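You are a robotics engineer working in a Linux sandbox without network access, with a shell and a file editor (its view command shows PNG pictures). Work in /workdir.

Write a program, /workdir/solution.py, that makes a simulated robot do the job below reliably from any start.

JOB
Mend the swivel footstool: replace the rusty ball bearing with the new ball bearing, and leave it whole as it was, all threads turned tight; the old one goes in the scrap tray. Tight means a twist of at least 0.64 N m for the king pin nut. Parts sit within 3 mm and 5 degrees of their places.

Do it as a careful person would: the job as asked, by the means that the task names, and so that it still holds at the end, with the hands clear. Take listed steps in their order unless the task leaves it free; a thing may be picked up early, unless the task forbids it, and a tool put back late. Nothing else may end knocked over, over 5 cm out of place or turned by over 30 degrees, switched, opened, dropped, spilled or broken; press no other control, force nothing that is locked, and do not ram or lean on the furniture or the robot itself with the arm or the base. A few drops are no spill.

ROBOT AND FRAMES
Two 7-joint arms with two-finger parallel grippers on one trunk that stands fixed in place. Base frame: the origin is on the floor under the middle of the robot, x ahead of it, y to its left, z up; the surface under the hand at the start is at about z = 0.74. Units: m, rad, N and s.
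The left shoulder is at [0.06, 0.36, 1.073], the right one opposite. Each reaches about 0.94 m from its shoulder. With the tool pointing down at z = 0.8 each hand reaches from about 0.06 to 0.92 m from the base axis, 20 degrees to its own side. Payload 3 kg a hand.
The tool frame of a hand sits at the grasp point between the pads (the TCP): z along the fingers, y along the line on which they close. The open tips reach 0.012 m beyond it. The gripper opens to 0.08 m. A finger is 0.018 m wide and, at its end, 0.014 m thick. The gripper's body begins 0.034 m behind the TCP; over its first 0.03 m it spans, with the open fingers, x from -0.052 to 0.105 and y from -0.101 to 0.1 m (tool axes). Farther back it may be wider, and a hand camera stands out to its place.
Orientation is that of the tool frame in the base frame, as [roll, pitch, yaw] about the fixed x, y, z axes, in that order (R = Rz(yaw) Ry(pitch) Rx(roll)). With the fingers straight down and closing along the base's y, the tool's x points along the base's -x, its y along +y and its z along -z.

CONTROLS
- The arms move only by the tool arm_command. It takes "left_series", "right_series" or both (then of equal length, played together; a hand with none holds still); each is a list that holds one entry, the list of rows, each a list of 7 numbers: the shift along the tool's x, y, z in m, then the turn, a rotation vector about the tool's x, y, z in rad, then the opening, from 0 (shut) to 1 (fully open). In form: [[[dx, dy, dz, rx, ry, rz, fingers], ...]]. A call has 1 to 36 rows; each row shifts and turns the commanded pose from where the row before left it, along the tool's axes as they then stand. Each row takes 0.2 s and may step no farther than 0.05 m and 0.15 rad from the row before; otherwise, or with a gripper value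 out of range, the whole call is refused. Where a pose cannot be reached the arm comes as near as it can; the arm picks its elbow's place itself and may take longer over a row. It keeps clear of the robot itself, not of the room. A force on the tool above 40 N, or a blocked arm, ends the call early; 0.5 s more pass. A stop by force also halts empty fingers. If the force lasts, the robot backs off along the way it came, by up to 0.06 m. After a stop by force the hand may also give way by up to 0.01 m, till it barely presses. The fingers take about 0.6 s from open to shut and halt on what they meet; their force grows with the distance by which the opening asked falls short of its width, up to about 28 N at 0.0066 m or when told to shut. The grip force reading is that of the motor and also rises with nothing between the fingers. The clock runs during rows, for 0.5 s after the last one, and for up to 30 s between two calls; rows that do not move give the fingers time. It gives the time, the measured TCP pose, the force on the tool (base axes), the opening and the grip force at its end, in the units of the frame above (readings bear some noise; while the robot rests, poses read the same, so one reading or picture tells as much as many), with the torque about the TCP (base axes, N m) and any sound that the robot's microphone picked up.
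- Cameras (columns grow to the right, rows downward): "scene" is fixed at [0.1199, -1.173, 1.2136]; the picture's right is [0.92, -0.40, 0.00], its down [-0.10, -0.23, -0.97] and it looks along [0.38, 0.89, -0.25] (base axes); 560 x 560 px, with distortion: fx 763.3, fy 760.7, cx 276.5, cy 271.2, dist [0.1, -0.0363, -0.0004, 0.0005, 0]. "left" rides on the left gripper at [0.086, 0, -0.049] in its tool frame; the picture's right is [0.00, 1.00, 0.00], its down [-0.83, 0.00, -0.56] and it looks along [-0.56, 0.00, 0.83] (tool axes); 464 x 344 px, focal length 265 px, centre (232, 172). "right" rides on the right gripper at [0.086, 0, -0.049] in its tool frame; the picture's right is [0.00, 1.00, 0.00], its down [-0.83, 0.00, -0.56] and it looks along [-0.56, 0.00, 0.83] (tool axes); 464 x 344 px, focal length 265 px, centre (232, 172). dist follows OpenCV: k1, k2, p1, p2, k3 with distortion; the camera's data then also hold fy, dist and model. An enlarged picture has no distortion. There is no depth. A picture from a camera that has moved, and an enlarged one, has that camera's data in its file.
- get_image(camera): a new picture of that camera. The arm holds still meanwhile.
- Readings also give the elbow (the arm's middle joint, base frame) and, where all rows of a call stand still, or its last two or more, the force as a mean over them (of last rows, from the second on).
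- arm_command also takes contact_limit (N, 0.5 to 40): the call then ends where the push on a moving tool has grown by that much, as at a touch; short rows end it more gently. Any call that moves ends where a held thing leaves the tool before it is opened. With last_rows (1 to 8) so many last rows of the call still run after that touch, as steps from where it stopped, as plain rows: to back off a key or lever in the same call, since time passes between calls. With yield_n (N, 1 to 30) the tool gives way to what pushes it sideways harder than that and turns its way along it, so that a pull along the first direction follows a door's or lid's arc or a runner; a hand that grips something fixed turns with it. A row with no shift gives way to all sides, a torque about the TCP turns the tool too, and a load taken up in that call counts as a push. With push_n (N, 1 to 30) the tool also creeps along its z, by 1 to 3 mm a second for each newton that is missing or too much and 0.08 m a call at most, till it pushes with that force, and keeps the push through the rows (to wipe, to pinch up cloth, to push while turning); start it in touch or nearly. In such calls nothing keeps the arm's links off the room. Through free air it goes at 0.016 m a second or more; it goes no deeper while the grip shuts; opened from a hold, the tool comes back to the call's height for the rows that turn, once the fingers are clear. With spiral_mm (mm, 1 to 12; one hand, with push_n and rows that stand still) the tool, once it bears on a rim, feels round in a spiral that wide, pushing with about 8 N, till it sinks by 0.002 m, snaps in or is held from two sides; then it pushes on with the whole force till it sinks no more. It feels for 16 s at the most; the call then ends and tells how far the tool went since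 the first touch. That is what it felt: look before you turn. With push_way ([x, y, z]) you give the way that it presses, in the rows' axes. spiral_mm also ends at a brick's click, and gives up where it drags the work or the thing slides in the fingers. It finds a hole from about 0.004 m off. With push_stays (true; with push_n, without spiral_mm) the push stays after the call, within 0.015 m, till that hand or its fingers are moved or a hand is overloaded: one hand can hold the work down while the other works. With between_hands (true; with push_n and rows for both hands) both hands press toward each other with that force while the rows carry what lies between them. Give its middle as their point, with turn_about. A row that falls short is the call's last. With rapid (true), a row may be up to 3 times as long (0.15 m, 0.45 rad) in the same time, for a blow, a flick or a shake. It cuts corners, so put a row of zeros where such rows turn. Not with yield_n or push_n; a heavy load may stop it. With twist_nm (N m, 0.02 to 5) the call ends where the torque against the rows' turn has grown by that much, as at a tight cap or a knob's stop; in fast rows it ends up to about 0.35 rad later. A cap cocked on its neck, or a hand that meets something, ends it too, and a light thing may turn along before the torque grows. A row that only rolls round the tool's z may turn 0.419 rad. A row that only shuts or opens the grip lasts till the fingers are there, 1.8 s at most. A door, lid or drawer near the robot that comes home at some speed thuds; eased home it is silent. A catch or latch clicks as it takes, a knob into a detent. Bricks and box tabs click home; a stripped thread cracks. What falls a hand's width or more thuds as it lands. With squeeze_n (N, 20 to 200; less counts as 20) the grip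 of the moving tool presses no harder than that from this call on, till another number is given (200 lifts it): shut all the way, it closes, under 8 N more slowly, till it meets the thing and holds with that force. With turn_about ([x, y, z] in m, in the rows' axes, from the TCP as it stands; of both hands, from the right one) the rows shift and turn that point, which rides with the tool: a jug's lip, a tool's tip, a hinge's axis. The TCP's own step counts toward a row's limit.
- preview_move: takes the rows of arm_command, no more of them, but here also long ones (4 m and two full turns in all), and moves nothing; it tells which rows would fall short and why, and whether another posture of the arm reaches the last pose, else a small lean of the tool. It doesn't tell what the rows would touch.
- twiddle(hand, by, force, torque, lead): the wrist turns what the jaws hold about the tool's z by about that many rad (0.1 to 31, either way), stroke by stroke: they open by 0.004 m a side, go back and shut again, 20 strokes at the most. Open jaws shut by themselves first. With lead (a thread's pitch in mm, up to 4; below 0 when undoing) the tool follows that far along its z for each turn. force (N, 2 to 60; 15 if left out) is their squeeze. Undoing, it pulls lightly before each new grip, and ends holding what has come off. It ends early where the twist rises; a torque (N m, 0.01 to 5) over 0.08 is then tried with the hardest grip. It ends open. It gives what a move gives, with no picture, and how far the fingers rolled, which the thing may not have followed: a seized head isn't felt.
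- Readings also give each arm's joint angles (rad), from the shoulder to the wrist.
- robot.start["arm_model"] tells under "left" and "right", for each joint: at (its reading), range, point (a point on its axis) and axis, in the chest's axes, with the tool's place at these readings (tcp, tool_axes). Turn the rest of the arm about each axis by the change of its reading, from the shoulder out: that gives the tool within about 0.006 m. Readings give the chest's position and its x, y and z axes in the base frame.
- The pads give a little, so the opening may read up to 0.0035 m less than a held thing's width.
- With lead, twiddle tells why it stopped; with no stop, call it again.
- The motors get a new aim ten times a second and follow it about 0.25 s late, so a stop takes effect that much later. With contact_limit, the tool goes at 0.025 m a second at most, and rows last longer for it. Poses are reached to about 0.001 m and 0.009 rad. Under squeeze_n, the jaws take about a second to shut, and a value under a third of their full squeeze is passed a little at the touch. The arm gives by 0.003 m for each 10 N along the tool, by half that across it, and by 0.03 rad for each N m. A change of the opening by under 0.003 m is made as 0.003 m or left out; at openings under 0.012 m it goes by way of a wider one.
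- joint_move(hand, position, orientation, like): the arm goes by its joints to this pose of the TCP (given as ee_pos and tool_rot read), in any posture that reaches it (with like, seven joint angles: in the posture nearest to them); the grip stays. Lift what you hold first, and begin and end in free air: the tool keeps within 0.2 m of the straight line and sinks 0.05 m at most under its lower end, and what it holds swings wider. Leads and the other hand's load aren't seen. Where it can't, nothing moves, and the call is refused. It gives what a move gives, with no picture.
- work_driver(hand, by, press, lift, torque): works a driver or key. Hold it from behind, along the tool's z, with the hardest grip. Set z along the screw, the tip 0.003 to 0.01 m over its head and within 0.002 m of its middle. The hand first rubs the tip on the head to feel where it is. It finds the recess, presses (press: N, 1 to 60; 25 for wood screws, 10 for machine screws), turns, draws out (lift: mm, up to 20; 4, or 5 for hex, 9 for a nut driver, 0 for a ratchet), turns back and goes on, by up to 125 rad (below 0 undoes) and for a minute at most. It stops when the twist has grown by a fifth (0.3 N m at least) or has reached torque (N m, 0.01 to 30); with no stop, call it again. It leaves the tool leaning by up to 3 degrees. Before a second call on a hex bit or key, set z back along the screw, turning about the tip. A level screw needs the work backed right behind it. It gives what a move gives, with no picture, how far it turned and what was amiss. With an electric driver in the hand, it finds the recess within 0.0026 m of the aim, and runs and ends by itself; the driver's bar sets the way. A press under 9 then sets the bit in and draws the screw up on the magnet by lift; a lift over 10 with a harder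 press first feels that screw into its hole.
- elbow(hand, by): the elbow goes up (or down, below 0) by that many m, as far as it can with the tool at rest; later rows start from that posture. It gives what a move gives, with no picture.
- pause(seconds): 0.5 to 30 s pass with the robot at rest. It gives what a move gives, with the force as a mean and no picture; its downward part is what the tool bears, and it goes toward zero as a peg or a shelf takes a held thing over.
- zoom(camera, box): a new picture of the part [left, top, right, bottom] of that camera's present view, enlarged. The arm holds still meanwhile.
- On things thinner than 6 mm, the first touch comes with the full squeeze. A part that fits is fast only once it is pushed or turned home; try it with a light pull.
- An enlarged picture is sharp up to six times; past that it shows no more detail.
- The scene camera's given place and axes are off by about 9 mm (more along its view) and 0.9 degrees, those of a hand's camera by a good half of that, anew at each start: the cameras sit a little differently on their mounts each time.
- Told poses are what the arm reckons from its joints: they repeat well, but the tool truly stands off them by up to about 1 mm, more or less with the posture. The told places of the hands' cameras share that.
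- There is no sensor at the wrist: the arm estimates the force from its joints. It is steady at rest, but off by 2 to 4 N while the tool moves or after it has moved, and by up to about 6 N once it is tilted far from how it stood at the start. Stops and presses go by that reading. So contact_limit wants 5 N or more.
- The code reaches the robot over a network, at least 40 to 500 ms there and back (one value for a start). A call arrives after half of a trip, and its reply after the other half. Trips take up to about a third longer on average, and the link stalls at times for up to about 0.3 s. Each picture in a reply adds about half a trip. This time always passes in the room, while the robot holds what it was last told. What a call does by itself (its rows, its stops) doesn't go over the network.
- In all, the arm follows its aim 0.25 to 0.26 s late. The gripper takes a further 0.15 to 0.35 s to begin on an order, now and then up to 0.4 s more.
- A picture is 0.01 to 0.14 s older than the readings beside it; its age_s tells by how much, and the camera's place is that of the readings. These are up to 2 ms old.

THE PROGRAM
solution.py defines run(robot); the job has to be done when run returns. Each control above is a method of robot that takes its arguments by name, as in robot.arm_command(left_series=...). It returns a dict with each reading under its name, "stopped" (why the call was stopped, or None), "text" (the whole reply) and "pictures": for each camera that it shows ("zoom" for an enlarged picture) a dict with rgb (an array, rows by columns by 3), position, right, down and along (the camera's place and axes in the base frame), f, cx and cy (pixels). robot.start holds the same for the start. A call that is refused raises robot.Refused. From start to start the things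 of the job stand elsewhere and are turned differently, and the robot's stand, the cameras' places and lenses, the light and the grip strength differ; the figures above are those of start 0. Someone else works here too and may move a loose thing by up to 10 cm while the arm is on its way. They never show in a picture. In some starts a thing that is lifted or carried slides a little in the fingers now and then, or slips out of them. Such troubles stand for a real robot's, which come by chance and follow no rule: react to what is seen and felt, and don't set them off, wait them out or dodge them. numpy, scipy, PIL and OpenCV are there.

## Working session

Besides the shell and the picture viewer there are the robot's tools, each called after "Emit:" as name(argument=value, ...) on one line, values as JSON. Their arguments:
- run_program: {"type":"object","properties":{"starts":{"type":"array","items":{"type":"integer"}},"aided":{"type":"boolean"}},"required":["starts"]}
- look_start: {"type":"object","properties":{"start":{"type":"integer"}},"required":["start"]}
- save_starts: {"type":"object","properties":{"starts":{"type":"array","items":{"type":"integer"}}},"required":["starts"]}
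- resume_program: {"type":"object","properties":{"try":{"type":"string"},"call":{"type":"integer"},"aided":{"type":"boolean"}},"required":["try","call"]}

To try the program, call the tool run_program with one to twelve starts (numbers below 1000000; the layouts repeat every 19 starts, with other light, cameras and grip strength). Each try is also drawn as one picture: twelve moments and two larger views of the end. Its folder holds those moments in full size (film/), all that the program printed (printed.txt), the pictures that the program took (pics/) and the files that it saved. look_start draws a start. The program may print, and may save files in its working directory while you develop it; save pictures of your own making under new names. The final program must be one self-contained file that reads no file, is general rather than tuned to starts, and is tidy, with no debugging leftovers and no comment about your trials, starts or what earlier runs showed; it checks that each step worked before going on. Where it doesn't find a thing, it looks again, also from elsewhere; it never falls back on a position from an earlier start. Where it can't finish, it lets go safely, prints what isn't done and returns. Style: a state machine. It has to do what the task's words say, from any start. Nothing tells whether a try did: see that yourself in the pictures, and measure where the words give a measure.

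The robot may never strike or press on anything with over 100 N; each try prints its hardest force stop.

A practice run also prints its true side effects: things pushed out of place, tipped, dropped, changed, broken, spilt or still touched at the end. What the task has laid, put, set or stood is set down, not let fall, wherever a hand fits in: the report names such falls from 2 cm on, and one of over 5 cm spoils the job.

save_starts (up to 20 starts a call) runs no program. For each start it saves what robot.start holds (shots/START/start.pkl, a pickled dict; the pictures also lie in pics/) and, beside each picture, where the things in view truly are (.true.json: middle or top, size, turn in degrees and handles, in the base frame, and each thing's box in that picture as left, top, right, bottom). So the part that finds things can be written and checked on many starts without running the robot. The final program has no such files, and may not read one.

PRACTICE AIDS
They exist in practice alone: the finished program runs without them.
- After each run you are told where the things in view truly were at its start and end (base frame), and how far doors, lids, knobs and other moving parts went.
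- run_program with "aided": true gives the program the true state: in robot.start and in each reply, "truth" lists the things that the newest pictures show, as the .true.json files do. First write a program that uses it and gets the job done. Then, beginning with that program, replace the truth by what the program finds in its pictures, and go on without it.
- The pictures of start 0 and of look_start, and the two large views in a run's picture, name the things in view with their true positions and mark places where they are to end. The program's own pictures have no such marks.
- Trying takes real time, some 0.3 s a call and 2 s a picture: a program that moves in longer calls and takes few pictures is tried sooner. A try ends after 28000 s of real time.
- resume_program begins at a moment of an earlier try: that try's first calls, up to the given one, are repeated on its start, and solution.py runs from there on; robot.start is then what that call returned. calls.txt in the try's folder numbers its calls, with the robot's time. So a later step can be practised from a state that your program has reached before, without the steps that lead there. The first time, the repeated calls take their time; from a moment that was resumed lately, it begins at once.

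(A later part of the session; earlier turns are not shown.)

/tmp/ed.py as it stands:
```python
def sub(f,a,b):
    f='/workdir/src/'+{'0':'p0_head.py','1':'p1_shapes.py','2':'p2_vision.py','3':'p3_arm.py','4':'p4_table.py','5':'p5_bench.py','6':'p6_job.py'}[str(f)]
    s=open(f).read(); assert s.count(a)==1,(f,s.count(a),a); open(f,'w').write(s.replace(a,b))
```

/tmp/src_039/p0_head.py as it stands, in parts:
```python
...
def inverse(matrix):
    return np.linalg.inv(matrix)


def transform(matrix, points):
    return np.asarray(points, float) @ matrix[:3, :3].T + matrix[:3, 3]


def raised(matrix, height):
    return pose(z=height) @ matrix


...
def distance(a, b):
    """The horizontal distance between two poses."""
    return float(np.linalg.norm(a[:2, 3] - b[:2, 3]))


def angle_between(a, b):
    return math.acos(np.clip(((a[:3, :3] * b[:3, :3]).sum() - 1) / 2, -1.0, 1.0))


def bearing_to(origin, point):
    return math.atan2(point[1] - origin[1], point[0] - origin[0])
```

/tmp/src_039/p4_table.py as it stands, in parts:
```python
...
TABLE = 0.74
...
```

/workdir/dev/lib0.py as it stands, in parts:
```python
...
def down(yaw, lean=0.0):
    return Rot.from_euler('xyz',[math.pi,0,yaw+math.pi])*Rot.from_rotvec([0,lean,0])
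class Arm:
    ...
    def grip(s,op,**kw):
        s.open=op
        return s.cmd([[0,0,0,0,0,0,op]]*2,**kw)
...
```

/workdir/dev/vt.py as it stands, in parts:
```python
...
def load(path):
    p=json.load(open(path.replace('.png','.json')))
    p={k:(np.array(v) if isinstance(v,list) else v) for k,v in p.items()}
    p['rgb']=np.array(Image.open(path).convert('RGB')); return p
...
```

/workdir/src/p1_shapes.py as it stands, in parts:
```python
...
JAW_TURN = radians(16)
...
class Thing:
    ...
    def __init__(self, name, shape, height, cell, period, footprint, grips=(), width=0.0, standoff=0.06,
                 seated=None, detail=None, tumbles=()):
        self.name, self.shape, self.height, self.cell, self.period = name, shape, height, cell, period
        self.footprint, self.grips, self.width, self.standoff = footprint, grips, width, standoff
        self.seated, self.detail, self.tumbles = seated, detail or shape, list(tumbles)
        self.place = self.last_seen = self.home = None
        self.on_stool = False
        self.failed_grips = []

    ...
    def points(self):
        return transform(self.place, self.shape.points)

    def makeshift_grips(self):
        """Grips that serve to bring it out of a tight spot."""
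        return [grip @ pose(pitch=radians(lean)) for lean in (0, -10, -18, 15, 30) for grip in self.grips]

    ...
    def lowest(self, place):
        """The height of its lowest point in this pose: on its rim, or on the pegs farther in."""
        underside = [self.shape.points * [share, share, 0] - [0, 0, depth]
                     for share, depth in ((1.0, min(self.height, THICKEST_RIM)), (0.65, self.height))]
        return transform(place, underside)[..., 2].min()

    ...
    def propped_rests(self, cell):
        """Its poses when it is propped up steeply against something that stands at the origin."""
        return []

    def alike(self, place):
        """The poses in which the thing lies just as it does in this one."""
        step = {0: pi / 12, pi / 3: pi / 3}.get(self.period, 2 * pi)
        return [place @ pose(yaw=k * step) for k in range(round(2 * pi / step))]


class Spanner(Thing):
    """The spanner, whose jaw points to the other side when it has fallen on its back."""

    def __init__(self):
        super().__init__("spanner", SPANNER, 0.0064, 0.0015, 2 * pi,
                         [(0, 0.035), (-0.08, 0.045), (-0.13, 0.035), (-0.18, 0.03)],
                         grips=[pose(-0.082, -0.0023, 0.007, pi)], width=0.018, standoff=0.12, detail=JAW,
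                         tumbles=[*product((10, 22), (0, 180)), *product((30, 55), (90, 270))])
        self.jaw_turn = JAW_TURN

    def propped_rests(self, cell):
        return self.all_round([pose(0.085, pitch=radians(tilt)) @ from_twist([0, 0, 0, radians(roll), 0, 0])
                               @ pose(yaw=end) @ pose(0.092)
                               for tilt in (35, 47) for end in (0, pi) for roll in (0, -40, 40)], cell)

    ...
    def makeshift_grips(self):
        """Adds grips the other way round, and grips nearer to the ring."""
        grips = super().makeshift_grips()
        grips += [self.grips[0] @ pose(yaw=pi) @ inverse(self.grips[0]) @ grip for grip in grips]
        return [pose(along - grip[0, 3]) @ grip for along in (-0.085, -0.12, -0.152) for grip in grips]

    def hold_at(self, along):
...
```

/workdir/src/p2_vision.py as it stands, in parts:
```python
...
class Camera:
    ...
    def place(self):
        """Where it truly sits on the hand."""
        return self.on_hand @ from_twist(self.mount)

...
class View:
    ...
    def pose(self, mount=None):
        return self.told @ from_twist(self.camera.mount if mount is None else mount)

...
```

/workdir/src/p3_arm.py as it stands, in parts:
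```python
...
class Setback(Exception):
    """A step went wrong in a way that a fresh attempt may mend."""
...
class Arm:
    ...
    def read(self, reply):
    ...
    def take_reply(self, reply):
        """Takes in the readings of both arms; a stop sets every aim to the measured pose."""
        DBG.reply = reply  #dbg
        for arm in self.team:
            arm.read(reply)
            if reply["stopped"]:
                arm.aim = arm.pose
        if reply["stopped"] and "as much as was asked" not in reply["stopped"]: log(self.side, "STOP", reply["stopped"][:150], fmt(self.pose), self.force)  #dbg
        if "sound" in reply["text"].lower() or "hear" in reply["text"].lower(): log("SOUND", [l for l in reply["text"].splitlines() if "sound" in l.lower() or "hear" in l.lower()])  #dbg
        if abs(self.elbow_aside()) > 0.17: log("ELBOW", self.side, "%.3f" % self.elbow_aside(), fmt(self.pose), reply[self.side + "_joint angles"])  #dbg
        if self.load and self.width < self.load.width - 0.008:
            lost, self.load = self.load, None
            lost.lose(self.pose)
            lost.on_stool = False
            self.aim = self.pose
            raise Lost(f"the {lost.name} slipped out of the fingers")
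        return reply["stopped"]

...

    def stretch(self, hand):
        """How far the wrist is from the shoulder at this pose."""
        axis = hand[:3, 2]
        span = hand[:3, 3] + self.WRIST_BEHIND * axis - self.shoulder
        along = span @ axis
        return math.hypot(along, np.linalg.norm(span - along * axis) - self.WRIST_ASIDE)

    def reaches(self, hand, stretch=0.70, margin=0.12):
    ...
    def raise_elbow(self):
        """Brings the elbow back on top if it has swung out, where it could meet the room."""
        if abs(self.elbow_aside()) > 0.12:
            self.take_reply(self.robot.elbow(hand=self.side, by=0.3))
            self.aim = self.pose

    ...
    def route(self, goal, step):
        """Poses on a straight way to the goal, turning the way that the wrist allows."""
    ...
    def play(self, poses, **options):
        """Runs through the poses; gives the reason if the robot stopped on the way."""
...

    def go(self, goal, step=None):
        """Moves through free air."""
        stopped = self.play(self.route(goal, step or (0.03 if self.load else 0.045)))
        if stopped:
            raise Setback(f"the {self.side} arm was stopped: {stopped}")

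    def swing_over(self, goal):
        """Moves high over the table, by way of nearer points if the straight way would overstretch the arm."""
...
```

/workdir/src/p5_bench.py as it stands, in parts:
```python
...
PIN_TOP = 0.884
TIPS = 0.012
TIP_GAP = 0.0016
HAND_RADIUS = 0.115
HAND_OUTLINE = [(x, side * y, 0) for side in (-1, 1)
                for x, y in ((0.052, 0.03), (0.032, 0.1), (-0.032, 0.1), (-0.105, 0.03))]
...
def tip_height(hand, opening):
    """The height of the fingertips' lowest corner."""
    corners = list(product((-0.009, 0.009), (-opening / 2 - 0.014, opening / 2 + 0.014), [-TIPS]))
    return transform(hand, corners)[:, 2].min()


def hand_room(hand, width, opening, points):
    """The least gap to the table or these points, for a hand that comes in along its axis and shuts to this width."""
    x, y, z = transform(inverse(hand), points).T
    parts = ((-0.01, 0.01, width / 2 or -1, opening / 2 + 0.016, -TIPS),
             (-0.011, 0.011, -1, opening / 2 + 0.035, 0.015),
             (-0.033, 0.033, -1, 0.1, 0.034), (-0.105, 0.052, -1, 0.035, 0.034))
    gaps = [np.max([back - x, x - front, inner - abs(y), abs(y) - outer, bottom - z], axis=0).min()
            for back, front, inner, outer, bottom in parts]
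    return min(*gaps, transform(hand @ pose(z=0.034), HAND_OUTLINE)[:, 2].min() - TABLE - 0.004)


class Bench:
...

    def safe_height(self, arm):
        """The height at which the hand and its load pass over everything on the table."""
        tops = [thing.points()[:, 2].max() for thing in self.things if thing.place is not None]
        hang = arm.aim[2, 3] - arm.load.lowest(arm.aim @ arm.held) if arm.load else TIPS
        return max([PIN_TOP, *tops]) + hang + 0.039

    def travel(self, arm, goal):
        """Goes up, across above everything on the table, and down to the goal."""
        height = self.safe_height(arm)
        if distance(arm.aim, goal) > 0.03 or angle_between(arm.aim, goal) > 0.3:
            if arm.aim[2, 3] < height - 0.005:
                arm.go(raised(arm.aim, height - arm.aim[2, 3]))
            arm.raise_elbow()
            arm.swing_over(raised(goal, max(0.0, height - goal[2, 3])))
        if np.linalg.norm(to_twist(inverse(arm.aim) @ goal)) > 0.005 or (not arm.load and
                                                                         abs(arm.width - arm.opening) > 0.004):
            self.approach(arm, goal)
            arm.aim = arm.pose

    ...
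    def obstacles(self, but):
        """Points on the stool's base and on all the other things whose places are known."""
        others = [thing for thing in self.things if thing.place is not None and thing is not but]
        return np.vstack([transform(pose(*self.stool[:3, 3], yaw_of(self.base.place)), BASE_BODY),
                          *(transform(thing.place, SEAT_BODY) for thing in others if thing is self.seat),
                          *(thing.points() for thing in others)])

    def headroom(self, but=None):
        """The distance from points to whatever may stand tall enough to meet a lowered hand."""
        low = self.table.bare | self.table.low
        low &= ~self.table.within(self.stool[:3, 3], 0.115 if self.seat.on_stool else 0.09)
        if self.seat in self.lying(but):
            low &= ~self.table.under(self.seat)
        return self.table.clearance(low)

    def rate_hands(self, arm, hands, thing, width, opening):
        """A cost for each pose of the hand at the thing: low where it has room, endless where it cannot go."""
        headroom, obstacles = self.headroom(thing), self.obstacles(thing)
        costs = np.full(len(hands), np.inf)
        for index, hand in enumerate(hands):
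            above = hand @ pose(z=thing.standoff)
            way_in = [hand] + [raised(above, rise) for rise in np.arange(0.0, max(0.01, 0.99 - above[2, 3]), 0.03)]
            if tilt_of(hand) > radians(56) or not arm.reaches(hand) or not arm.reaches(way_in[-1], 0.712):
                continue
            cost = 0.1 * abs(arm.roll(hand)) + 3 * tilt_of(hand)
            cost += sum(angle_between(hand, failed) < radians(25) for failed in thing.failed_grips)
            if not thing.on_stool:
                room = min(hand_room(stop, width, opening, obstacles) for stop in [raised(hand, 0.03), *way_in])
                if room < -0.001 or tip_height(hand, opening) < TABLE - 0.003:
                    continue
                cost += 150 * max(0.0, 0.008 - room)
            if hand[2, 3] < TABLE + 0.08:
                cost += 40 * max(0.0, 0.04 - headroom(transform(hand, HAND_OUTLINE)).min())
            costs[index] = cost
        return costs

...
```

```bash
cd /workdir && sed -n 381,750p src/p6_job.py
```

```text
    def is_returned(self):
        spanner = self.spanner
        return spanner.place is not None and (spanner.home is None or (
            distance(spanner.place, spanner.home) < 0.025
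            and abs(wrap(yaw_of(spanner.place) - yaw_of(spanner.home))) < radians(12)))

    def return_spanner(self):
        """Lays the spanner back where it was taken from."""
        spanner = self.spanner
        if self.is_returned():
            return self.fit_seat
        home = pose(*spanner.home[:2, 3], TABLE + spanner.height, yaw_of(spanner.home))
        arm, place = self.carrier(spanner, [home])
        self.fetch(arm, spanner, [place])
        self.set_down(arm, place)
        return self.return_spanner

    def fit_seat(self):
        """Lowers the seat's pegs into the cross."""
        arm, seat = self.left, self.seat
        if self.is_seated(seat):
            return self.swivel_seat
        if seat.on_stool:
            self.fetch(arm, seat)
        if arm.load:
            self.put_aside(arm)
        self.nut_height(0.0)
        self.sight_base()
        self.confirm_cross()
        yaw = yaw_of(self.cross.home) + wrap(yaw_of(self.cross.place) - yaw_of(self.cross.home), pi / 2)
        place = pose(*self.cross.place[:2, 3], self.seat_of(seat)[2, 3], yaw)
        self.fetch(arm, seat, [place, self.seat_of(seat, self.seat_yaw())])
        self.use(arm, raised(place @ inverse(arm.held), 0.04))
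        self.check_grip(arm)
        self.lower_into_place(place, 0.012)
        seat.place, seat.on_stool = level(arm.pose @ arm.held), True
        return self.swivel_seat

    def swivel_seat(self):
        """Swivels the seat back to how it stood, lets go and looks whether it sits."""
        arm, seat = self.left, self.seat
        if not arm.load and not self.is_seated(seat):
            return self.fit_seat
        if not arm.load and abs(wrap(yaw_of(seat.place) - self.seat_yaw())) < radians(2.5):
            return self.finish
        self.swivel(self.seat_yaw())
        self.release(arm)
        self.confirm(arm, seat)
        return self.swivel_seat

    def finish(self):
        """Lays down whatever is still in hand, takes the hands clear and tells how the job stands."""
        with suppress(*self.mishaps):
            self.leave_stool()
        for arm, step in product(self.arms, (self.let_go, self.park)):
            with suppress(*self.mishaps):
                step(arm)
        steps = {"the rusty bearing is not in the tray": self.is_scrapped(),
                 "the new bearing is not in the stool": self.new.on_stool,
                 "the nut is not tightened": self.nut_tight,
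                 "the spanner is not back in its place": self.is_returned(),
                 "the seat is not back on": self.nut_tight and self.is_seated(self.seat)}
        undone = [text for text, done in steps.items() if not done]
        print("Not done: " + "; ".join(undone) + "." if undone else "The footstool is mended.")
        log("FINISH", undone)  #dbg
        return None

    # ---- the spanner

    def steadying_pose(self):
        """Where the right hand's fingertips rest on the cross."""
        arm, cross = self.right, self.cross.place
        toward = bearing_to(cross[:3, 3], arm.shoulder)
        way = toward + wrap(yaw_of(cross) - toward, pi / 2)
        point = transform(pose(*cross[:3, 3], way), (PRESS_RADIUS, 0, 0.015))
        hands = [self.over(arm, point, 0.0) @ pose(pitch=-radians(lean)) for lean in (38, 45, 52)]
        return next((hand for hand in hands if arm.stretch(hand) < 0.69), hands[-1])

    def spanner_hand(self, side, swing=0.0, back=0.0, up=0.0):
        """The hand's pose with the jaw on one of the nut's six sides, swung round it, drawn back or lifted."""
        jaw = self.nut.place @ pose(z=up, yaw=pi / 6 + side * pi / 3 + swing) @ pose(-back)
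        return jaw @ pose(yaw=-self.spanner.jaw_turn, pitch=radians(0.5)) @ inverse(self.left.held)

    def plan_stroke(self, swing):
        """The side of the nut to work from, and how much of the swing the arms allow from there.

        A stroke is best when it is long enough, and pushes the stool along the steadied arm of the cross.
        Only where there is no such stroke is the arm taken to the very end of its reach.
        """
        arm, nut = self.left, self.nut.place[:3, 3]
        steadied = bearing_to(nut, self.steadying_pose()[:3, 3])
        hardest = radians(10 if swing > 0 else 28)

        def handle(side, angle):
            return wrap(bearing_to(nut, self.spanner_hand(side, angle)[:3, 3]) - steadied - pi)

        def possible(side, angle, stretch, margin):
            hands = [self.spanner_hand(side, angle, back) for back in (0.0, JAW_CLEAR)]
            return -radians(52) < handle(side, angle) < radians(85) and all(
                arm.reaches(hand, stretch, margin) and arm.roll(hand) > arm.roll_range[0] for hand in hands)

        for least, *limits in ((radians(12), 0.71, -0.12), (radians(5), 0.716, -0.2)):
            strokes = []
            for side in range(6):
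                *_, end = 0.0, *takewhile(lambda angle: possible(side, angle, *limits), np.linspace(0, swing, 26))
                if abs(end) > least:
                    peak = handle(side, np.clip(end, -hardest, hardest))
                    strokes.append((min(abs(end), radians(20)) * (1 + 0.6 * abs(math.sin(peak))), side, end))
            log("strokes", [(round(math.degrees(handle(s[1], 0))), round(math.degrees(s[2]))) for s in sorted(strokes, reverse=True)], "failed", self.failed_strokes)  #dbg
            if strokes:
                return sorted(strokes, reverse=True)[self.failed_strokes % len(strokes)][1:]
        raise Stuck("the spanner cannot be brought to the nut")

    def sight_nut(self, side):
        """Looks at the nut past the spanner in hand, from near where the jaw will go on."""
        arm, hand = self.left, self.spanner_hand(side, up=0.03)
        self.use(arm, min((hand @ pose(-0.03, aside) for aside in (-0.032, 0.032)), key=arm.stretch))
        self.sight_axis(self.nut, self.nut.place[2, 3] - self.stool[2, 3], LYING)

    def ready_spanner(self, swing):
        """Brings the spanner over the nut; gives the side to work from and the swing that it allows."""
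        arm, spanner = self.left, self.spanner
        if arm.load is None:
            self.confirm_cross()
        self.fetch(arm, spanner)
        _checkpoint(self)  #dbg
        arm.go(raised(arm.aim, max(0.0, self.safe_height(arm) - arm.aim[2, 3])))
        if not self.check_grip(arm) or tilt_of(arm.held) > radians(10):
            spanner.balance(arm.held[2, 0])
            self.put_aside(arm)
            raise Setback("the spanner sits badly in the fingers")
        self.sight_nut(self.plan_stroke(swing)[0])
        return self.plan_stroke(swing)

    def seat_jaw(self, side):
        """Slides the jaw onto the nut, weaving a little so that its tips find the flats."""
        arm = self.left
        self.travel(arm, self.spanner_hand(side, 0, JAW_CLEAR + 0.002, 0.015))
        self.check_grip(arm)
        arm.settle(self.spanner_hand(side, 0, JAW_CLEAR + 0.002, 0.004), 0.001)
        arm.settle(self.spanner_hand(side, 0, JAW_CLEAR), 0.0005)
        ahead = (self.spanner_hand(side) - self.spanner_hand(side, 0, 1.0))[:3, 3]
        across = np.cross([0, 0, 1], ahead)

        def missing():
            return (self.spanner_hand(side) - arm.pose)[:3, 3] @ ahead

        for sway in (0.0012, 0.002, 0.0025):
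            start, rest = arm.aim, missing() - 0.011
            arm.play([pose(*(ahead * rest * k / 20 + across * sway * math.sin(k * pi / 2))) @ start
                      for k in range(1, 21)], contact_limit=10.0)
            log("weave %.1f" % (1000 * missing()), arm.force)  #dbg
            if missing() < 0.0135:
                break
            arm.settle(self.spanner_hand(side, 0, JAW_CLEAR), 0.0005)
        for _ in range(2):
            if missing() > 0.0015:
                arm.feel(ahead * (missing() - 0.0003), 8.0)
        log("jaw in %.1f" % (1000 * missing()), arm.force)  #dbg

    def sight_jaw(self):
        """Where the spanner's jaw is, by a look at how it sits in the fingers."""
        arm = self.left
        held = self.sight_load(arm)
        if held is None:
            raise Setback("the spanner's jaw is not to be seen")
        return arm.pose @ held @ pose(yaw=self.spanner.jaw_turn)

    def is_round_nut(self, jaw):
        """Tells whether the nut is well inside a jaw at this pose, and square with it."""
        jaw = inverse(self.nut.place) @ jaw
        log("jaw offset", 1000 * jaw[:3, 3], "turn %.1f" % math.degrees(wrap(yaw_of(jaw) - pi / 6, pi / 3)))  #dbg
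        return (np.linalg.norm(jaw[:2, 3]) < 0.004 and abs(jaw[2, 3]) < 0.005
                and abs(wrap(yaw_of(jaw) - pi / 6, pi / 3)) < radians(10))

    def follow_jaw(self, jaw):
        """Notes how far the stool has slid with the jaw, while an arm of its cross stayed under the right hand."""
        pressed = self.right.pose[:3, 3]
        turn = bearing_to(jaw[:3, 3], pressed) - bearing_to(self.stool[:3, 3], pressed)
        log("slid", 1000 * (jaw - self.stool)[:2, 3])  #dbg
        self.cross.place = self.cross.place @ pose(yaw=turn)
        self.follow_stool(jaw)

    def draw_jaw(self):
        """Draws the jaw right off the nut before lifting it, since it would bind if it tilted."""
        arm = self.left
        jaw = level(arm.pose @ arm.held) @ pose(yaw=self.spanner.jaw_turn)
        arm.go(pose(*(-JAW_CLEAR * jaw[:3, 0])) @ arm.aim, 0.003)
        arm.go(raised(arm.aim, 0.03), 0.005)

    def steady_stool(self, swing):
        """Presses on the cross with the right hand, down and against the push that the spanner will give."""
        arm, hand = self.right, self.steadying_pose()
        arm.opening = 0.005
        self.travel(arm, pose(*(-0.08 * level(hand)[:3, 0])) @ raised(hand, 0.07))
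        arm.go(raised(hand, 0.008))
        for _ in range(2):
            touched = arm.feel_to(hand[2, 3] - 0.014)
            if arm.pose[2, 3] < hand[2, 3] + 0.003:
                break
        log("steady", touched, fmt(arm.pose), fmt(hand), arm.stretch(hand))  #dbg
        if not touched:
            raise Setback("the right hand missed the cross")
        axis = self.nut.place[:3, 3]
        outward = pose(yaw=bearing_to(axis, hand[:3, 3]))[:3, 0]
        push = pose(yaw=bearing_to(axis, self.left.pose[:3, 3]) + math.copysign(pi / 2, swing) + swing / 4)[:3, 0]
        wanted = np.r_[arm.force[:2], PRESS] + 9.0 * (push @ outward) * outward
        for share in (0.7, 0.8, 1.0):
            lack = share * (wanted - arm.force)
            arm.go(pose(*(-(lack @ outward) * outward / 3000 - [0, 0, lack[2] / 1700])) @ arm.aim, 0.002)
            log("press", arm.force, wanted, fmt(arm.pose), fmt(arm.aim))  #dbg

    def leave_stool(self):
        arm = self.right
        if (self.stool is not None and not arm.load and distance(arm.pose, self.stool) < 0.12
                and arm.pose[2, 3] > PIN_TOP - 0.02 and tilt_of(arm.pose) > radians(30)):
            arm.go(raised(arm.pose, 0.01), 0.004)
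            arm.go(pose(*(-0.15 * level(arm.aim)[:3, 0])) @ raised(arm.aim, 0.07))

    def swing_spanner(self, swing, limit):
        """Swings the spanner round the nut and eases off again; gives the angle and the twist at the stroke's end.

        The stroke ends early where the twist reaches the limit, the shank prises the fingers apart, or the arm
        can go no farther.
        """
        arm, axis = self.left, pose(*self.nut.place[:3, 3])
        start, way = arm.aim, np.sign(swing)
        arm.play([start] * 2)
        force, torque, width = arm.force, arm.torque, arm.width
        twists, angle = [0.0], 0.0
        widths = []  #dbg
        while angle < abs(swing) and np.mean(twists[-2:]) < limit and arm.width < width + 0.0015:
            angle = min(abs(swing), angle + (0.03 if twists[-1] > limit - 0.4 else 0.06))
            if arm.play([axis @ pose(yaw=way * angle) @ inverse(axis) @ start]):
                raise Setback("the spanner's stroke was stopped")
            if arm.hindered:
                break
            moment = arm.torque - torque + np.cross(arm.pose[:3, 3] - axis[:3, 3], arm.force - force)
            twists.append(-way * moment[2])
            widths.append(1000 * (arm.width - width))  #dbg
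        log("twists", np.array(twists), "to %.1f°" % math.degrees(angle), "right", self.right.force, "widths", np.array(widths))  #dbg
        eased = axis @ pose(yaw=-way * 0.025 * max(twists[-1], 0.5)) @ inverse(axis) @ arm.pose
        arm.go(eased @ pose(yaw=-way * (arm.width - width) / self.spanner.width), 0.003)
        log("eased", arm.width, arm.force - force, arm.torque - torque)  #dbg
        return angle, np.mean(twists[-2:])

    def work_spanner(self, swing, limit):
        """One stroke of the spanner on the steadied stool; gives its angle and the twist at its end."""
        side, allowed = self.ready_spanner(swing)
        self.failed_strokes += 1
        try:
            self.seat_jaw(side)
            if not self.is_round_nut(self.sight_jaw()):
                raise Setback("the jaw did not go onto the nut")
            self.steady_stool(swing)
            angle, twist = self.swing_spanner(allowed, limit)
            jaw = self.sight_jaw()
            self.follow_jaw(jaw)
        finally:
            if self.left.load:
                self.draw_jaw()
        self.leave_stool()
        if swing < 0:
            self.sight_nut(side)
            if not self.is_round_nut(jaw):
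                raise Setback("the jaw came off the nut")
        if angle >= abs(allowed):
            self.failed_strokes = 0
        return angle, twist

    # ---- the nut between the fingers

    def twiddle(self, turn, **options):
        arm = self.left
        reply = self.robot.twiddle(hand=arm.side, by=turn, lead=math.copysign(PITCH * 1000, turn), force=20, **options)
        arm.take_reply(reply)
        arm.aim, arm.opening = arm.pose, arm.width
        log("twiddle", turn, fmt(arm.pose), arm.width, arm.squeeze, reply["stopped"], reply.get("fingers rolled"), reply.get("strokes"))  #dbg
        return reply["stopped"]

    def nut_height(self, expected):
        """Measures how far the nut stands over its seat on the king pin."""
        arm, nut = self.left, self.nut
        arm.opening = nut.width + 0.012
        self.use(arm, self.over_pin(0.045))
        return self.sight_axis(nut, expected, LYING, np.arange(-0.004, 0.0041, 0.002))[2, 3] - self.stool[2, 3]

    def fingers_round_nut(self, deeper):
        """Lowers the open fingers round the nut, deeper if there is room; gives its height over its seat."""
        arm, nut = self.left, self.nut
        height = self.nut_height(nut.place[2, 3] - self.stool[2, 3])
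        plan = self.plan_grip(arm, nut, nut.grips)
        if not plan:
            raise Stuck("the nut is out of reach")
        self.lower_fingers(arm, nut, raised(arm.gripping(*plan), -np.clip(height, 0.0, deeper)), 0.013)
        return height

    # ---- states: when things go wrong

    def recover(self):
        """Takes empty hands clear and finds what has gone missing."""
        self.leave_stool()
        for arm in self.arms:
            if not arm.load and arm.pose[2, 3] < 0.93:
                arm.set_fingers(max(arm.opening, arm.width + 0.012))
                arm.go(raised(arm.aim, 0.03), 0.008)
        for thing in self.things:
            missing = thing.place is None and thing.last_seen is not None and not self.holder(thing)
            if missing and not self.lies_on_stool(thing):
                self.search(thing)
                if thing.on_stool and self.stool is not None:
                    self.follow_stool(thing.place)
        if self.is_seated(self.cross) and not self.seat.on_stool and not self.left.load:
            self.sight_cross()
        return self.tidy

    def lies_on_stool(self, thing):
        """Looks whether a part that went missing over the stool has come to rest on the king pin."""
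        if self.stool is None or thing.seated is None or distance(thing.last_seen, self.stool) > 0.05:
            return False
        arm = self.left
        if not arm.load:
            arm.opening = arm.FULL_OPENING
        self.use(arm, self.over_pin(thing.seated + thing.standoff + 0.04))
        found = self.sight(arm, thing, self.seat_of(thing), 0.006, None, ROUGHLY, None, (0.0, 0.004, 0.008, 0.012))
        if (found and distance(found.place, self.stool) < 0.004 and tilt_of(found.place) < radians(3)
                and found.place[2, 3] > self.seat_of(thing)[2, 3] - 0.003):
            thing.place, thing.on_stool = level(found.place), True
        return thing.place is not None

    def tidy(self):
        """Takes up a fallen thing that leans on or lies over another; then goes back to the interrupted state."""
        thing = next((thing for thing in self.lying() if thing.grips and self.is_askew(thing)
                      and not (thing is self.rusty and self.is_scrapped())), None)
        if thing is None:
            return self.interrupted
        for arm in self.arms:
            if arm.load:
                self.put_aside(arm)
        self.pick_up(self.left, thing)
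        for arm in self.arms:
            if arm.load:
                self.put_aside(arm, self.left)
        return self.recover

    def skip_step(self):
        """The state after a step that is left undone: the next one if the stool can be made whole without it."""
        for thing in self.things:
            thing.last_seen = None
        return {self.scrap_bearing: self.stack_pin,
                self.return_spanner: self.fit_seat}.get(self.interrupted, self.finish)

    def let_go(self, arm):
        """Lays down the thing in hand: on a free spot if that can be done, and else where it is."""
        if arm.load and not arm.load.on_stool:
            with suppress(Stuck, *self.mishaps):
                self.put_aside(arm)
        if arm.load:
            arm.feel_to(TABLE + TIPS + TIP_GAP)
            self.release(arm)


def run(robot):
    Job(robot).run()
```

```bash
cd /workdir && cp -r src /tmp/src_040 && grep -a -h "closed on" runs/040_*/log.txt | awk '{print $4,$5,$6,$7}' | sort | uniq -c | sort -k2 | head -70; grep -a -h "STOP" runs/040_*/log.txt runs/036_*/log.txt | cut -c1-170 | sed 's/^[ 0-9.]*//' | cut -c1-110 | sort | uniq -c | sort -rn | head -20; cat dev/S.py dev/T.py dev/lean.py dev/x_drop.py; cat dev/dbg.py
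```

```text
      1 on seat 0.0298 24.0
      1 on seat 0.0298 43.1
      1 on seat 0.0298 43.2
      1 on seat 0.0299 24.9
      1 on seat 0.0299 25.2
      2 on seat 0.0299 34.0
      1 on seat 0.0299 36.1
      1 on seat 0.0299 36.2
      1 on seat 0.0299 39.1
      1 on seat 0.0299 39.4
      1 on seat 0.0299 39.9
      1 on seat 0.0299 42.2
      1 on seat 0.03 23.7
      1 on seat 0.03 25.6
      1 on seat 0.03 27.7
      1 on seat 0.03 41.2
      1 on seat 0.03 45.0
      1 on seat 0.03 45.2
      1 on spanner 0.0 28.3
      1 on spanner 0.0049 27.4
      1 on spanner 0.0053 27.0
      1 on spanner 0.0158 41.0
      1 on spanner 0.0161 23.9
      1 on spanner 0.0162 35.7
      1 on spanner 0.0162 36.1
      1 on spanner 0.0162 41.9
      1 on spanner 0.0163 24.2
      1 on spanner 0.0163 45.1
      1 on spanner 0.0164 33.9
      1 on spanner 0.0164 35.8
      1 on spanner 0.0166 42.1
      1 on spanner 0.0166 42.4
      1 on spanner 0.0166 45.0
      1 on spanner 0.017 42.5
      1 on spanner 0.017 42.9
      1 on spanner 0.017 44.6
      2 on spanner 0.017 44.7
      2 on spanner 0.017 45.0
      1 on spanner 0.017 45.2
      1 on spanner 0.017 45.6
      1 on spanner 0.0171 38.6
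      1 on spanner 0.0171 38.7
      1 on spanner 0.0171 39.0
      1 on spanner 0.0171 39.2
      1 on spanner 0.0172 35.3
      1 on spanner 0.0172 35.8
      1 on spanner 0.0172 35.9
      1 on spanner 0.0172 36.2
      1 on spanner 0.0172 41.8
      2 on spanner 0.0172 42.1
      1 on spanner 0.0173 40.5
      1 on spanner 0.0173 41.0
      1 on spanner 0.0173 41.1
      1 on spanner 0.0173 41.4
      1 on spanner 0.0174 24.7
      2 on spanner 0.0174 24.8
      1 on spanner 0.0174 25.1
      1 on spanner 0.0174 25.2
      2 on spanner 0.0174 33.8
      1 on spanner 0.0174 34.0
      1 on spanner 0.0175 23.8
      1 on spanner 0.0175 23.9
      2 on spanner 0.0175 24.2
      1 on spanner 0.0175 24.3
      1 on spanner 0.0175 25.4
      1 on spanner 0.0175 25.8
      1 on spanner 0.0175 27.2
      1 on spanner 0.0175 27.3
     14 p101 left STOP stopped in row 3 (left hand): the force on the tool passed its limit at 40 N (the readings are 
      5 p92 left STOP stopped in row 1 (left hand): the force on the tool passed its limit at 40 N (the readings are f
      2 p59 left STOP stopped in row 5 (left hand): the arm was blocked (forearm on something outside); the commanded 
      1 p99 left STOP stopped in row 17 (left hand): the held thing left the tool; the commanded pose is now the measu
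      1 p98 left STOP the twist at the wrist rose to the torque asked for (785.0 166.9 889.8|-32.2° t0.1) [ 0.4 -1.   
      1 p97 left STOP stopped in row 2 (left hand): the held thing left the tool; the commanded pose is now the measur
      1 p96 left STOP the twist at the wrist rose to the torque asked for (768.8 298.7 888.8|-82.7° t0.3) [ 0.6 -1.1  
      1 p93 left STOP the twist at the wrist rose to the torque asked for (580.2 161.9 890.2|-56.3° t0.1) [-0.9 -1.3  
      1 p93 left STOP the twist at the wrist rose to the torque asked for (571.9 243.8 888.6|-30.2° t0.1) [ 0.8  0.5 -
      1 p92 left STOP stopped in row 5 (left hand): the arm was blocked (forearm on something outside); the commanded 
      1 p92 left STOP stopped in row 3 (left hand): the force on the tool passed its limit at 40 N (the readings are f
      1 p92 left STOP stopped in row 12 (left hand): the arm was blocked (forearm on something outside); the commanded
      1 p90 left STOP the twist at the wrist rose to the torque asked for (797.5 282.3 890.7|-24.9° t0.6) [0.4 0.9 1. 
      1 p90 left STOP the twist at the wrist rose to the torque asked for (640.8 351.4 888.3|-18.9° t0.0) [ 0.4 -0.2  
      1 p90 left STOP the twist at the wrist rose to the torque asked for (633.8 317.2 889.7|-21.2° t0.2) [-0.4  0.1 -
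      1 p86 left STOP the twist at the wrist rose to the torque asked for (718.1 368.4 888.7|-77.4° t0.5) [ 0.  -0.2  
      1 p84 left STOP the twist at the wrist rose to the torque asked for (681.8 346.5 890.9|-79.5° t0.7) [-0.6  0.3  
      1 p82 left STOP stopped in row 9 (left hand): the arm was blocked (forearm on something outside); the commanded 
      1 p82 left STOP stopped in row 6 (left hand): the arm was blocked (forearm on something outside); the commanded 
      1 p82 left STOP stopped in row 4 (left hand): the arm was blocked (forearm on something outside); the commanded 
"""Offline job from a saved state: S.job(run, call)."""
import pickle, sys, io, glob, numpy as np, cv2, types
src=''.join(open(f).read() for f in sorted(glob.glob('/workdir/src/p[0-9]*.py')))
src='\n'.join(l for l in src.splitlines() if not l.endswith('#dbg'))
M=types.ModuleType('M'); exec(compile(src,'src','exec'),M.__dict__)
class R:
    class Refused(Exception): pass
    def __init__(s,start): s.start=start
    def pause(s,**k): return s.start
    def get_image(s,camera): return s.start
def job(run,call):
    d='/workdir/runs/'+run
    j=M.Job(R(pickle.load(open(d+'/start.pkl','rb'))))
    objs={**{'T'+t.name:t for t in j.things+[j.base]},**{'A'+a.side:a for a in j.arms},**{'C'+a.side:a.camera for a in j.arms},'table':j.table,'job':j}
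    class U(pickle.Unpickler):
        def persistent_load(s,k): return objs[k]
    name,data=U(open(d+'/state_%d.pkl'%call,'rb')).load()
    for k,v in data.items(): objs[k].__dict__.update(v)
    j.spanner.shape,j.spanner.detail=M.Outline(*j.spanner.shape),M.Outline(*j.spanner.detail)
    j.state=name
    return j
def draw(j,marks=()):
    im=np.zeros((*j.table.bare.shape,3),np.uint8); im[j.table.low]=(60,60,120); im[j.table.bare]=(120,120,120)
    im=cv2.resize(im,None,fx=3,fy=3,interpolation=cv2.INTER_NEAREST)
    def px(p): return (int((p[1]+0.7)/0.005*3),int((p[0]-0.1)/0.005*3))
    for t in j.things+[j.base]:
        if t.place is not None:
            for p in t.points(): cv2.circle(im,px(p),1,(0,255,255),-1)
    for p in marks: cv2.circle(im,px(p),2,(0,0,255),-1)
    return im[::-1,::-1].copy()
import sys,glob,json,time,pickle,os
import numpy as np
from PIL import Image
np.set_printoptions(precision=3,suppress=True,linewidth=200)
exec(''.join(open(f).read() for f in sorted(glob.glob('/workdir/src/p[0-9]*.py'))))
def loadpic(path):
    p=json.load(open(path.replace('.png','.json')))
    p={k:(np.array(v) if isinstance(v,list) else v) for k,v in p.items()}
    p['rgb']=np.array(Image.open(path).convert('RGB')); return p
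def mkcam(start,hand='left',mount=None):
    s=pickle.load(open(f'/workdir/shots/{start}/start.pkl','rb'))
    H=np.eye(4); H[:3,:3]=Rotation.from_euler('xyz',s[hand+'_tool_rot']).as_matrix()@np.diag([-1,1,-1]); H[:3,3]=s[hand+'_ee_pos']
    c=Camera(s['pictures'][hand],H)
    if mount is not None: c.mount=np.array(mount)
    return c
def fmt(T): 
    return '(%.1f %.1f %.1f | %.1f° tilt %.1f)'%(*(T[:3,3]*1000),math.degrees(yaw_of(T)),math.degrees(tilt_of(T)))
def overlay(view,o,T,sc=1.5,text=''):
    im=view.image.copy(); im[view.open_sight==0]*=[1,0.7,0.7]
    im=cv2.resize(im.astype(np.uint8),None,fx=sc,fy=sc,interpolation=cv2.INTER_CUBIC)
    for oo,TT in (zip(o,T) if isinstance(o,list) else [(o,T)]):
        for u in view.project(transform(TT,view.facing(oo,TT)[0])):
            if np.abs(u).max()<3000: cv2.circle(im,(int((u[0]*sc-.5)*16),int((u[1]*sc-.5)*16)),16,(0,255,0),-1,cv2.LINE_AA,4)
    cv2.putText(im,text,(3,14),0,0.45,(255,255,0),1,cv2.LINE_AA)
    return im
def rectify(view,T,x0,x1,y0,y1,res,grid=0.01):
    x,y=np.meshgrid(np.arange(x0,x1,res),np.arange(y1,y0,-res))
    im=view.sample(view.project(transform(T,np.dstack([x,y,0*x])))).astype(np.uint8)
    if grid:
        for gx in np.arange(math.ceil(x0/grid),x1/grid):
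            for gy in np.arange(math.ceil(y0/grid),y1/grid):
                cv2.circle(im,(int(round((gx*grid-x0)/res)),int(round((y1-gy*grid)/res))),1,(255,0,255) if gx and gy else (0,255,0),-1)
    return im
def sheet(ims,cols,path='/tmp/a.png'):
    h=max(i.shape[0] for i in ims); w=max(i.shape[1] for i in ims); rows=-(-len(ims)//cols)
    S=np.zeros((rows*h,cols*w,3),np.uint8)
    for k,i in enumerate(ims): S[k//cols*h:k//cols*h+i.shape[0],k%cols*w:k%cols*w+i.shape[1]]=i
    Image.fromarray(S).save(path)
class Run:
    def __init__(s,name):
        s.d=name if os.path.isdir(name) else glob.glob(f'/workdir/runs/{name}*')[0]
        s.meta=pickle.load(open(glob.glob(s.d+'/**/meta.pkl',recursive=True)[0],'rb'))
        fs=[f for f in sorted(glob.glob(s.d+'/pics/*.png'),key=lambda f:int(os.path.basename(f).split('_')[0])) if not os.path.basename(f).startswith('000_')]
        s.fs=fs[-len(s.meta):]
    def view(s,n,mount=None):
        m=s.meta[n-1]; p=loadpic(s.fs[n-1]); assert np.abs(p['position']-m['position']).max()<1e-3,(n,s.fs[n-1])
        c=Camera.__new__(Camera); c.on_hand=m['on_hand']; c.mount=m['mount'] if mount is None else mount; c.focal=264.6; c.centre=np.array([232.,172]); c.size=np.array([464,344]); c.expected_mount=c.mount; c.mount_spread=np.array([0.001]*3+[0.004]*3)
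        c.table_tints=m.get('tints',[])
        return View(p,c,m.get('hand',camera_pose(p)@inverse(c.on_hand)),m['width'])
    def true(s,name,n=None):
        for m in (s.meta if n is None else [s.meta[n-1]]):
            for t in m['truth']:
                if name in t['name'] and 'centre' in t: return pose(*t['centre'],radians(t['yaw']))
def pics(run,ns,cols=4,sc=0.8):
    r=Run(run); ims=[]
    for n in ns:
        im=cv2.resize(np.array(Image.open(r.fs[n-1]).convert('RGB')),None,fx=sc,fy=sc,interpolation=cv2.INTER_AREA); cv2.putText(im,str(n),(3,16),0,0.55,(255,255,0),1,cv2.LINE_AA); ims.append(im)
    sheet(ims,cols)
import sys
exec(open('/workdir/dev/T.py').read())
sys.path.insert(0,'/workdir/dev'); import S
def lastjob(run):
    cs=sorted(int(f.split('_')[-1][:-4]) for f in glob.glob('/workdir/runs/'+run+'/state_*.pkl'))
    return S.job(run,cs[-1])
ims=[]
for a in sys.argv[1:]:
    run,ns=a.split(':'); r=Run('/workdir/runs/'+run); j=lastjob(run); sp=Spanner()
    for n in map(int,ns.split(',')):
        v=r.view(n); t0=time.time()
        g=[pose(*j.stool[:2,3],TABLE)@x for x in sp.propped_rests(2.5*sp.cell)]
        fits=j.candidates(sp,[(v,g,0.05)],ASKEW)
        tr=[t for t in r.meta[n-1]['truth'] if t['name']=='spanner']
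        print(run,n,'%.1fs'%(time.time()-t0),[(np.round(1000*np.array(t['centre'])),t['yaw'],t['tilt']) for t in tr])
        for f in fits[:2]: print('    ',fmt(f.place@pose(-0.092,0,-0.002)),'q%.2f'%f.quality,'low %.0f'%(1000*(sp.lowest(f.place)-TABLE)))
        if fits: ims.append(overlay(v,sp.shape,fits[0].place,1.0,run[4:]+' %d q%.2f'%(n,fits[0].quality)))
sheet(ims,4)

import random as _rd
MOST_VISITS=40
_play=Arm.play
_drops=Counter()
def _dplay(self,poses,**o):
    job=DBG.job
    if not hasattr(DBG,'rng'): DBG.rng=_rd.Random(SEED+int(1e4*sum(job.robot.start['left_ee_pos']))+int(1e4*job.robot.start['right_ee_pos'][1]))
    t=self.load
    if t is not None and job.stool is not None and self.opening==0 and t.name in DROP and not (t.on_stool and t.place is not None) and self.pose[2,3]>0.80:
        p,most,near=DROP[t.name]
        k=DBG.rng.randrange(len(poses))
        if _drops[t.name]<most and sum(_drops.values())<TOTAL and distance(poses[k],job.stool)<near and DBG.rng.random()<p:
            _drops[t.name]+=1
            if k:
                s=_play(self,poses[:k],**o)
                if s: return s
            log('INDUCED DROP',t.name,fmt(self.pose),fmt(self.pose@self.held),'stool',fmt(job.stool))
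            self.robot.arm_command(**{self.side+'_series':[[[0]*6+[min(1,(self.width+0.008)/0.08)]]*7]})
            _play(self,[self.aim]*4)
            return _play(self,poses[k:],**o)
    return _play(self,poses,**o)
Arm.play=_dplay
np.set_printoptions(precision=2, suppress=True, linewidth=200)
import pickle as _pk, time as _tm
class _D:
    def __init__(s): s.reply={}; s.n=0; s.truth=[]; s.f=open('log.txt','w'); s.meta=[]; s.t0=_tm.time()
    def picture(s,reply,arm):
        s.n+=1; s.truth=reply.get('truth',[])
        p=[v for v in reply['pictures'].values()][0]
        s.meta.append(dict(n=s.n,side=arm.side,width=arm.width,mount=arm.camera.mount.copy(),on_hand=arm.camera.on_hand,hand=arm.pose,tints=list(arm.camera.table_tints),position=np.array(p['position']),f=p['f'],truth=s.truth))
        _pk.dump(s.meta,open('meta.pkl','wb'))
    def true(s,name):
        return ' '.join('TRUE(%s %s° tilt %s)'%(' '.join('%.0f'%(1000*c) for c in t['centre']),t['yaw'],t['tilt']) for t in s.truth if t['name']==_NAMES.get(name) and 'centre' in t)
_NAMES={'seat':'round wooden seat','nut':'king pin nut','cross':'seat cross','ring':'bearing ring','rusty bearing':'rusty ball bearing','new bearing':'new ball bearing','spanner':'spanner','tray':'scrap tray','base':'footstool base','king pin':'footstool base'}
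DBG=_D()
def log(*a): print('%6.1f p%d'%(DBG.reply.get('time',0),DBG.n),*a,file=DBG.f,flush=True)
def fmt(T): return 'None' if T is None else '(%.1f %.1f %.1f|%.1f° t%.1f)'%(*(T[:3,3]*1000),math.degrees(yaw_of(T)),math.degrees(tilt_of(T)))
import faulthandler as _fh, traceback as _tb, resource as _rs
_fh.enable(DBG.f)
RESUME=None; STOP_AT=None; CALL0=0
_STATIC={'name','shape','height','cell','period','footprint','grips','width','standoff','seated','detail','robot','team','lookouts','things','arms','sweep','mishaps','roll_sense','tumbles','mishaps'}
class _Proxy:
    def __init__(s,r): s._r=r; s.n=CALL0; s.start=r.start; s.Refused=r.Refused
    def __getattr__(s,k):
        f=getattr(s._r,k)
        def g(**kw):
            s.n+=1
            return f(**kw)
        return g
def _objs(job): return {**{'T'+t.name:t for t in job.things+[job.base]},**{'A'+a.side:a for a in job.arms},**{'C'+a.side:a.camera for a in job.arms},'table':job.table,'job':job}
def _state(job,state,stop=True):
    DBG.state=state
    log('STATE',state.__name__,'call',job.robot.n,'real %.0f'%(_tm.time()-DBG.t0),'rss %d'%(_rs.getrusage(0).ru_maxrss/1000))
    objs=_objs(job); it=job.interrupted; job.interrupted=it and it.__name__; ids={id(o):k for k,o in objs.items()}
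    class P(_pk.Pickler):
        def persistent_id(s,o): return ids.get(id(o))
    data={k:{a:(tuple(v) if isinstance(v,Outline) else v) for a,v in o.__dict__.items() if (a not in _STATIC or (a=='width' and k[0]=='A') or (k=='Tspanner' and a in('shape','detail','grips'))) and not (k=='table' and a=='points')} for k,o in objs.items()}
    with open('state_%d.pkl'%job.robot.n,'wb') as f: P(f).dump((state.__name__,data))
    job.interrupted=it
    if stop and state.__name__==STOP_AT: raise _Done()
class _Done(Exception): pass
def _resume(job,state):
    DBG.job=job
    if not RESUME: return state
    objs=_objs(job)
    class U(_pk.Unpickler):
        def persistent_load(s,k): return objs[k]
    name,data=U(open(RESUME,'rb')).load()
    for k,d in data.items(): objs[k].__dict__.update(d)
    job.spanner.shape,job.spanner.detail=Outline(*job.spanner.shape),Outline(*job.spanner.detail)
    job.interrupted=job.interrupted and getattr(job,job.interrupted)
    for a in job.arms: a.read(DBG.now)
    return getattr(job,name)
_run=run
def run(robot):
    robot=_Proxy(robot); DBG.now=robot.start
    if RESUME: robot.start=_pk.load(open(RESUME.rsplit('/',1)[0]+'/start.pkl','rb'))
    _pk.dump({k:v for k,v in robot.start.items()},open('start.pkl','wb'))
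    try: _run(robot)
    except _Done: pass
    except BaseException:
        log(_tb.format_exc()); raise
    log('END real %.0f'%(_tm.time()-DBG.t0))
def _checkpoint(job): _state(job,DBG.state,False)
```

```bash
cd /workdir && cat dev/ed.py && cat > /tmp/e1.py <<'EOF'
exec(open('dev/ed.py').read())
# ---- shapes
sub(1,'''        self.seated, self.detail, self.tumbles = seated, detail or shape, list(tumbles)
''','''        self.seated, self.detail, self.tumbles = seated, detail or shape, list(tumbles)
        self.least_width = width - 0.008
''')
sub(1,'''    """The spanner, whose jaw points to the other side when it has fallen on its back."""

''','''    """The spanner, whose jaw points to the other side when it has fallen on its back."""

    MIDDLE = -0.085
    WIDTHS = {0.0: 0.039, **dict.fromkeys((-0.035, -0.06, -0.085, -0.11, -0.135, -0.16), 0.018), -0.185: 0.028}

''')
sub(1,'''        self.jaw_turn = JAW_TURN

    def propped''','''        self.jaw_turn, self.least_width = JAW_TURN, 0.002

    def propped''')
sub(1,'''        """Adds grips the other way round, and grips nearer to the ring."""
        grips = super().makeshift_grips()
        grips += [self.grips[0] @ pose(yaw=pi) @ inverse(self.grips[0]) @ grip for grip in grips]
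        return [pose(along - grip[0, 3]) @ grip for along in (-0.085, -0.12, -0.152) for grip in grips]
''','''        return []

    def pinches(self, along):
        """Poses of a hand whose fingers close level across it, this far from the jaw, however it lies."""
        point, yaw = transform(self.place, (along, 0, -0.002)), bearing_to((0, 0), self.place[:3, 0])
        hands = [pose(*point, yaw + way, radians(lean)) @ pose(z=0.002) for way in (0, pi) for lean in range(-30, 31, 15)]
        return [raised(hand, max(0.0, TABLE + TIP_GAP - tip_height(hand, 0.0))) for hand in hands]
''')
# ---- arm
sub(3,'''        if self.load and self.width < self.load.width - 0.008:''','''        if self.load and self.width < self.load.least_width:''')
sub(3,'''    def stretch(self, hand):
        """How far the wrist is from the shoulder at this pose."""
        axis = hand[:3, 2]
        span = hand[:3, 3] + self.WRIST_BEHIND * axis - self.shoulder
        along = span @ axis
        return math.hypot(along, np.linalg.norm(span - along * axis) - self.WRIST_ASIDE)
''','''    def wrist(self, hand):
        """Where the forearm ends at this pose: behind the hand, and a little toward the shoulder."""
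        inward = (self.shoulder - hand[:3, 3]) @ hand[:3, :2]
        return transform(hand, [*(self.WRIST_ASIDE * inward / np.linalg.norm(inward)), self.WRIST_BEHIND])

    def forearm(self, hand):
        """Points along the lower part of the forearm, as low as it may lie at this pose."""
        return np.linspace(self.wrist(hand), self.shoulder, 20)[:7]

    def stretch(self, hand):
        return np.linalg.norm(self.wrist(hand) - self.shoulder)

    def drawn_in(self, hand):
        """This pose or, if it overstretches the arm, one as much nearer to the shoulder as it takes."""
        inward = pose(yaw=bearing_to(hand[:3, 3], self.shoulder))[:3, 0]
        return pose(*inward * 1.1 * max(0.0, self.stretch(hand) - 0.716)) @ hand
''')
sub(3,'''    def go(self, goal, step=None):
        """Moves through free air."""
        stopped = self.play(self.route(goal, step or (0.03 if self.load else 0.045)))
        if stopped:
            raise Setback(f"the {self.side} arm was stopped: {stopped}")
''','''    def follow(self, poses):
        """Moves through free air."""
        stopped = self.play(poses)
        if stopped:
            raise Setback(f"the {self.side} arm was stopped: {stopped}")

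    def go(self, goal, step=None):
        self.follow(self.route(goal, step or (0.03 if self.load else 0.045)))

    def rise_to(self, height):
        """Goes straight up, and inward where it must to stay within reach."""
        if self.aim[2, 3] < height - 0.005:
            self.follow([self.drawn_in(hand) for hand in self.route(raised(self.aim, height - self.aim[2, 3]), 0.03)])
''')
# ---- bench
sub(5,'''    def safe_height(self, arm):
        """The height at which the hand and its load pass over everything on the table."""
        tops = [thing.points()[:, 2].max() for thing in self.things if thing.place is not None]
        hang = arm.aim[2, 3] - arm.load.lowest(arm.aim @ arm.held) if arm.load else TIPS
        return max([PIN_TOP, *tops]) + hang + 0.039
''','''    def hang(self, arm):
        """How far the hand and its load reach down under the TCP; from a mere pinch, the spanner may swing down."""
        if arm.load is self.spanner and arm.makeshift:
            return 0.85 * np.abs(transform(arm.held, arm.load.shape.points)).max()
        return arm.aim[2, 3] - arm.load.lowest(arm.aim @ arm.held) if arm.load else TIPS

    def safe_height(self, arm):
        """The height at which the hand and its load pass over everything on the table."""
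        tops = [thing.points()[:, 2].max() for thing in self.things if thing.place is not None]
        return max([PIN_TOP, *tops]) + self.hang(arm) + 0.039
''')
sub(5,'''            if arm.aim[2, 3] < height - 0.005:
                arm.go(raised(arm.aim, height - arm.aim[2, 3]))
            arm.raise_elbow()
            arm.swing_over(raised(goal, max(0.0, height - goal[2, 3])))
''','''            arm.rise_to(height)
            arm.raise_elbow()
            arm.swing_over(arm.drawn_in(raised(goal, max(0.0, height - goal[2, 3]))))
''')
sub(5,'''        headroom, obstacles = self.headroom(thing), self.obstacles(thing)
        costs''','''        headroom, obstacles, own = self.headroom(thing), self.obstacles(thing), thing.points()
        nearest = KDTree(obstacles).query
        costs''')
sub(5,'''            cost += sum(angle_between(hand, failed) < radians(25) for failed in thing.failed_grips)
            if not thing.on_stool:
                room = min(hand_room(stop, width, opening, obstacles) for stop in [raised(hand, 0.03), *way_in])
                if room''','''            cost += sum(angle_between(hand, failed) < radians(25) and distance(hand, failed) < 0.04
                        for failed in thing.failed_grips)
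            if not thing.on_stool:
                room = min(nearest(arm.forearm(hand))[0].min() - FOREARM_RADIUS,
                           hand_room(hand, width, opening, own[np.linalg.norm(own - hand[:3, 3], axis=1) > 0.045]),
                           *(hand_room(stop, width, opening, obstacles) for stop in [raised(hand, 0.03), *way_in]))
                if room''')
sub(5,'''HAND_RADIUS = 0.115
''','''HAND_RADIUS, FOREARM_RADIUS = 0.115, 0.07
''')
sub(5,'''bottom - z], axis=0).min()
''','''bottom - z], axis=0).min(initial=1.0)
''')
sub(6,'''        arm.go(raised(arm.aim, max(0.0, self.safe_height(arm) - arm.aim[2, 3])))
''','''        arm.rise_to(self.safe_height(arm))
''')
EOF
python3 /tmp/e1.py && grep -n "TABLE = \|^TIP" src/*.py
```

```text
def sub(f,a,b):
    f='/workdir/src/'+{'0':'p0_head.py','1':'p1_shapes.py','2':'p2_vision.py','3':'p3_arm.py','4':'p4_table.py','5':'p5_bench.py','6':'p6_job.py'}[str(f)]
    s=open(f).read(); assert s.count(a)==1,(f,s.count(a),a); open(f,'w').write(s.replace(a,b))
src/p4_table.py:3:TABLE = 0.74
src/p5_bench.py:4:TIPS = 0.012
src/p5_bench.py:5:TIP_GAP = 0.0016
```

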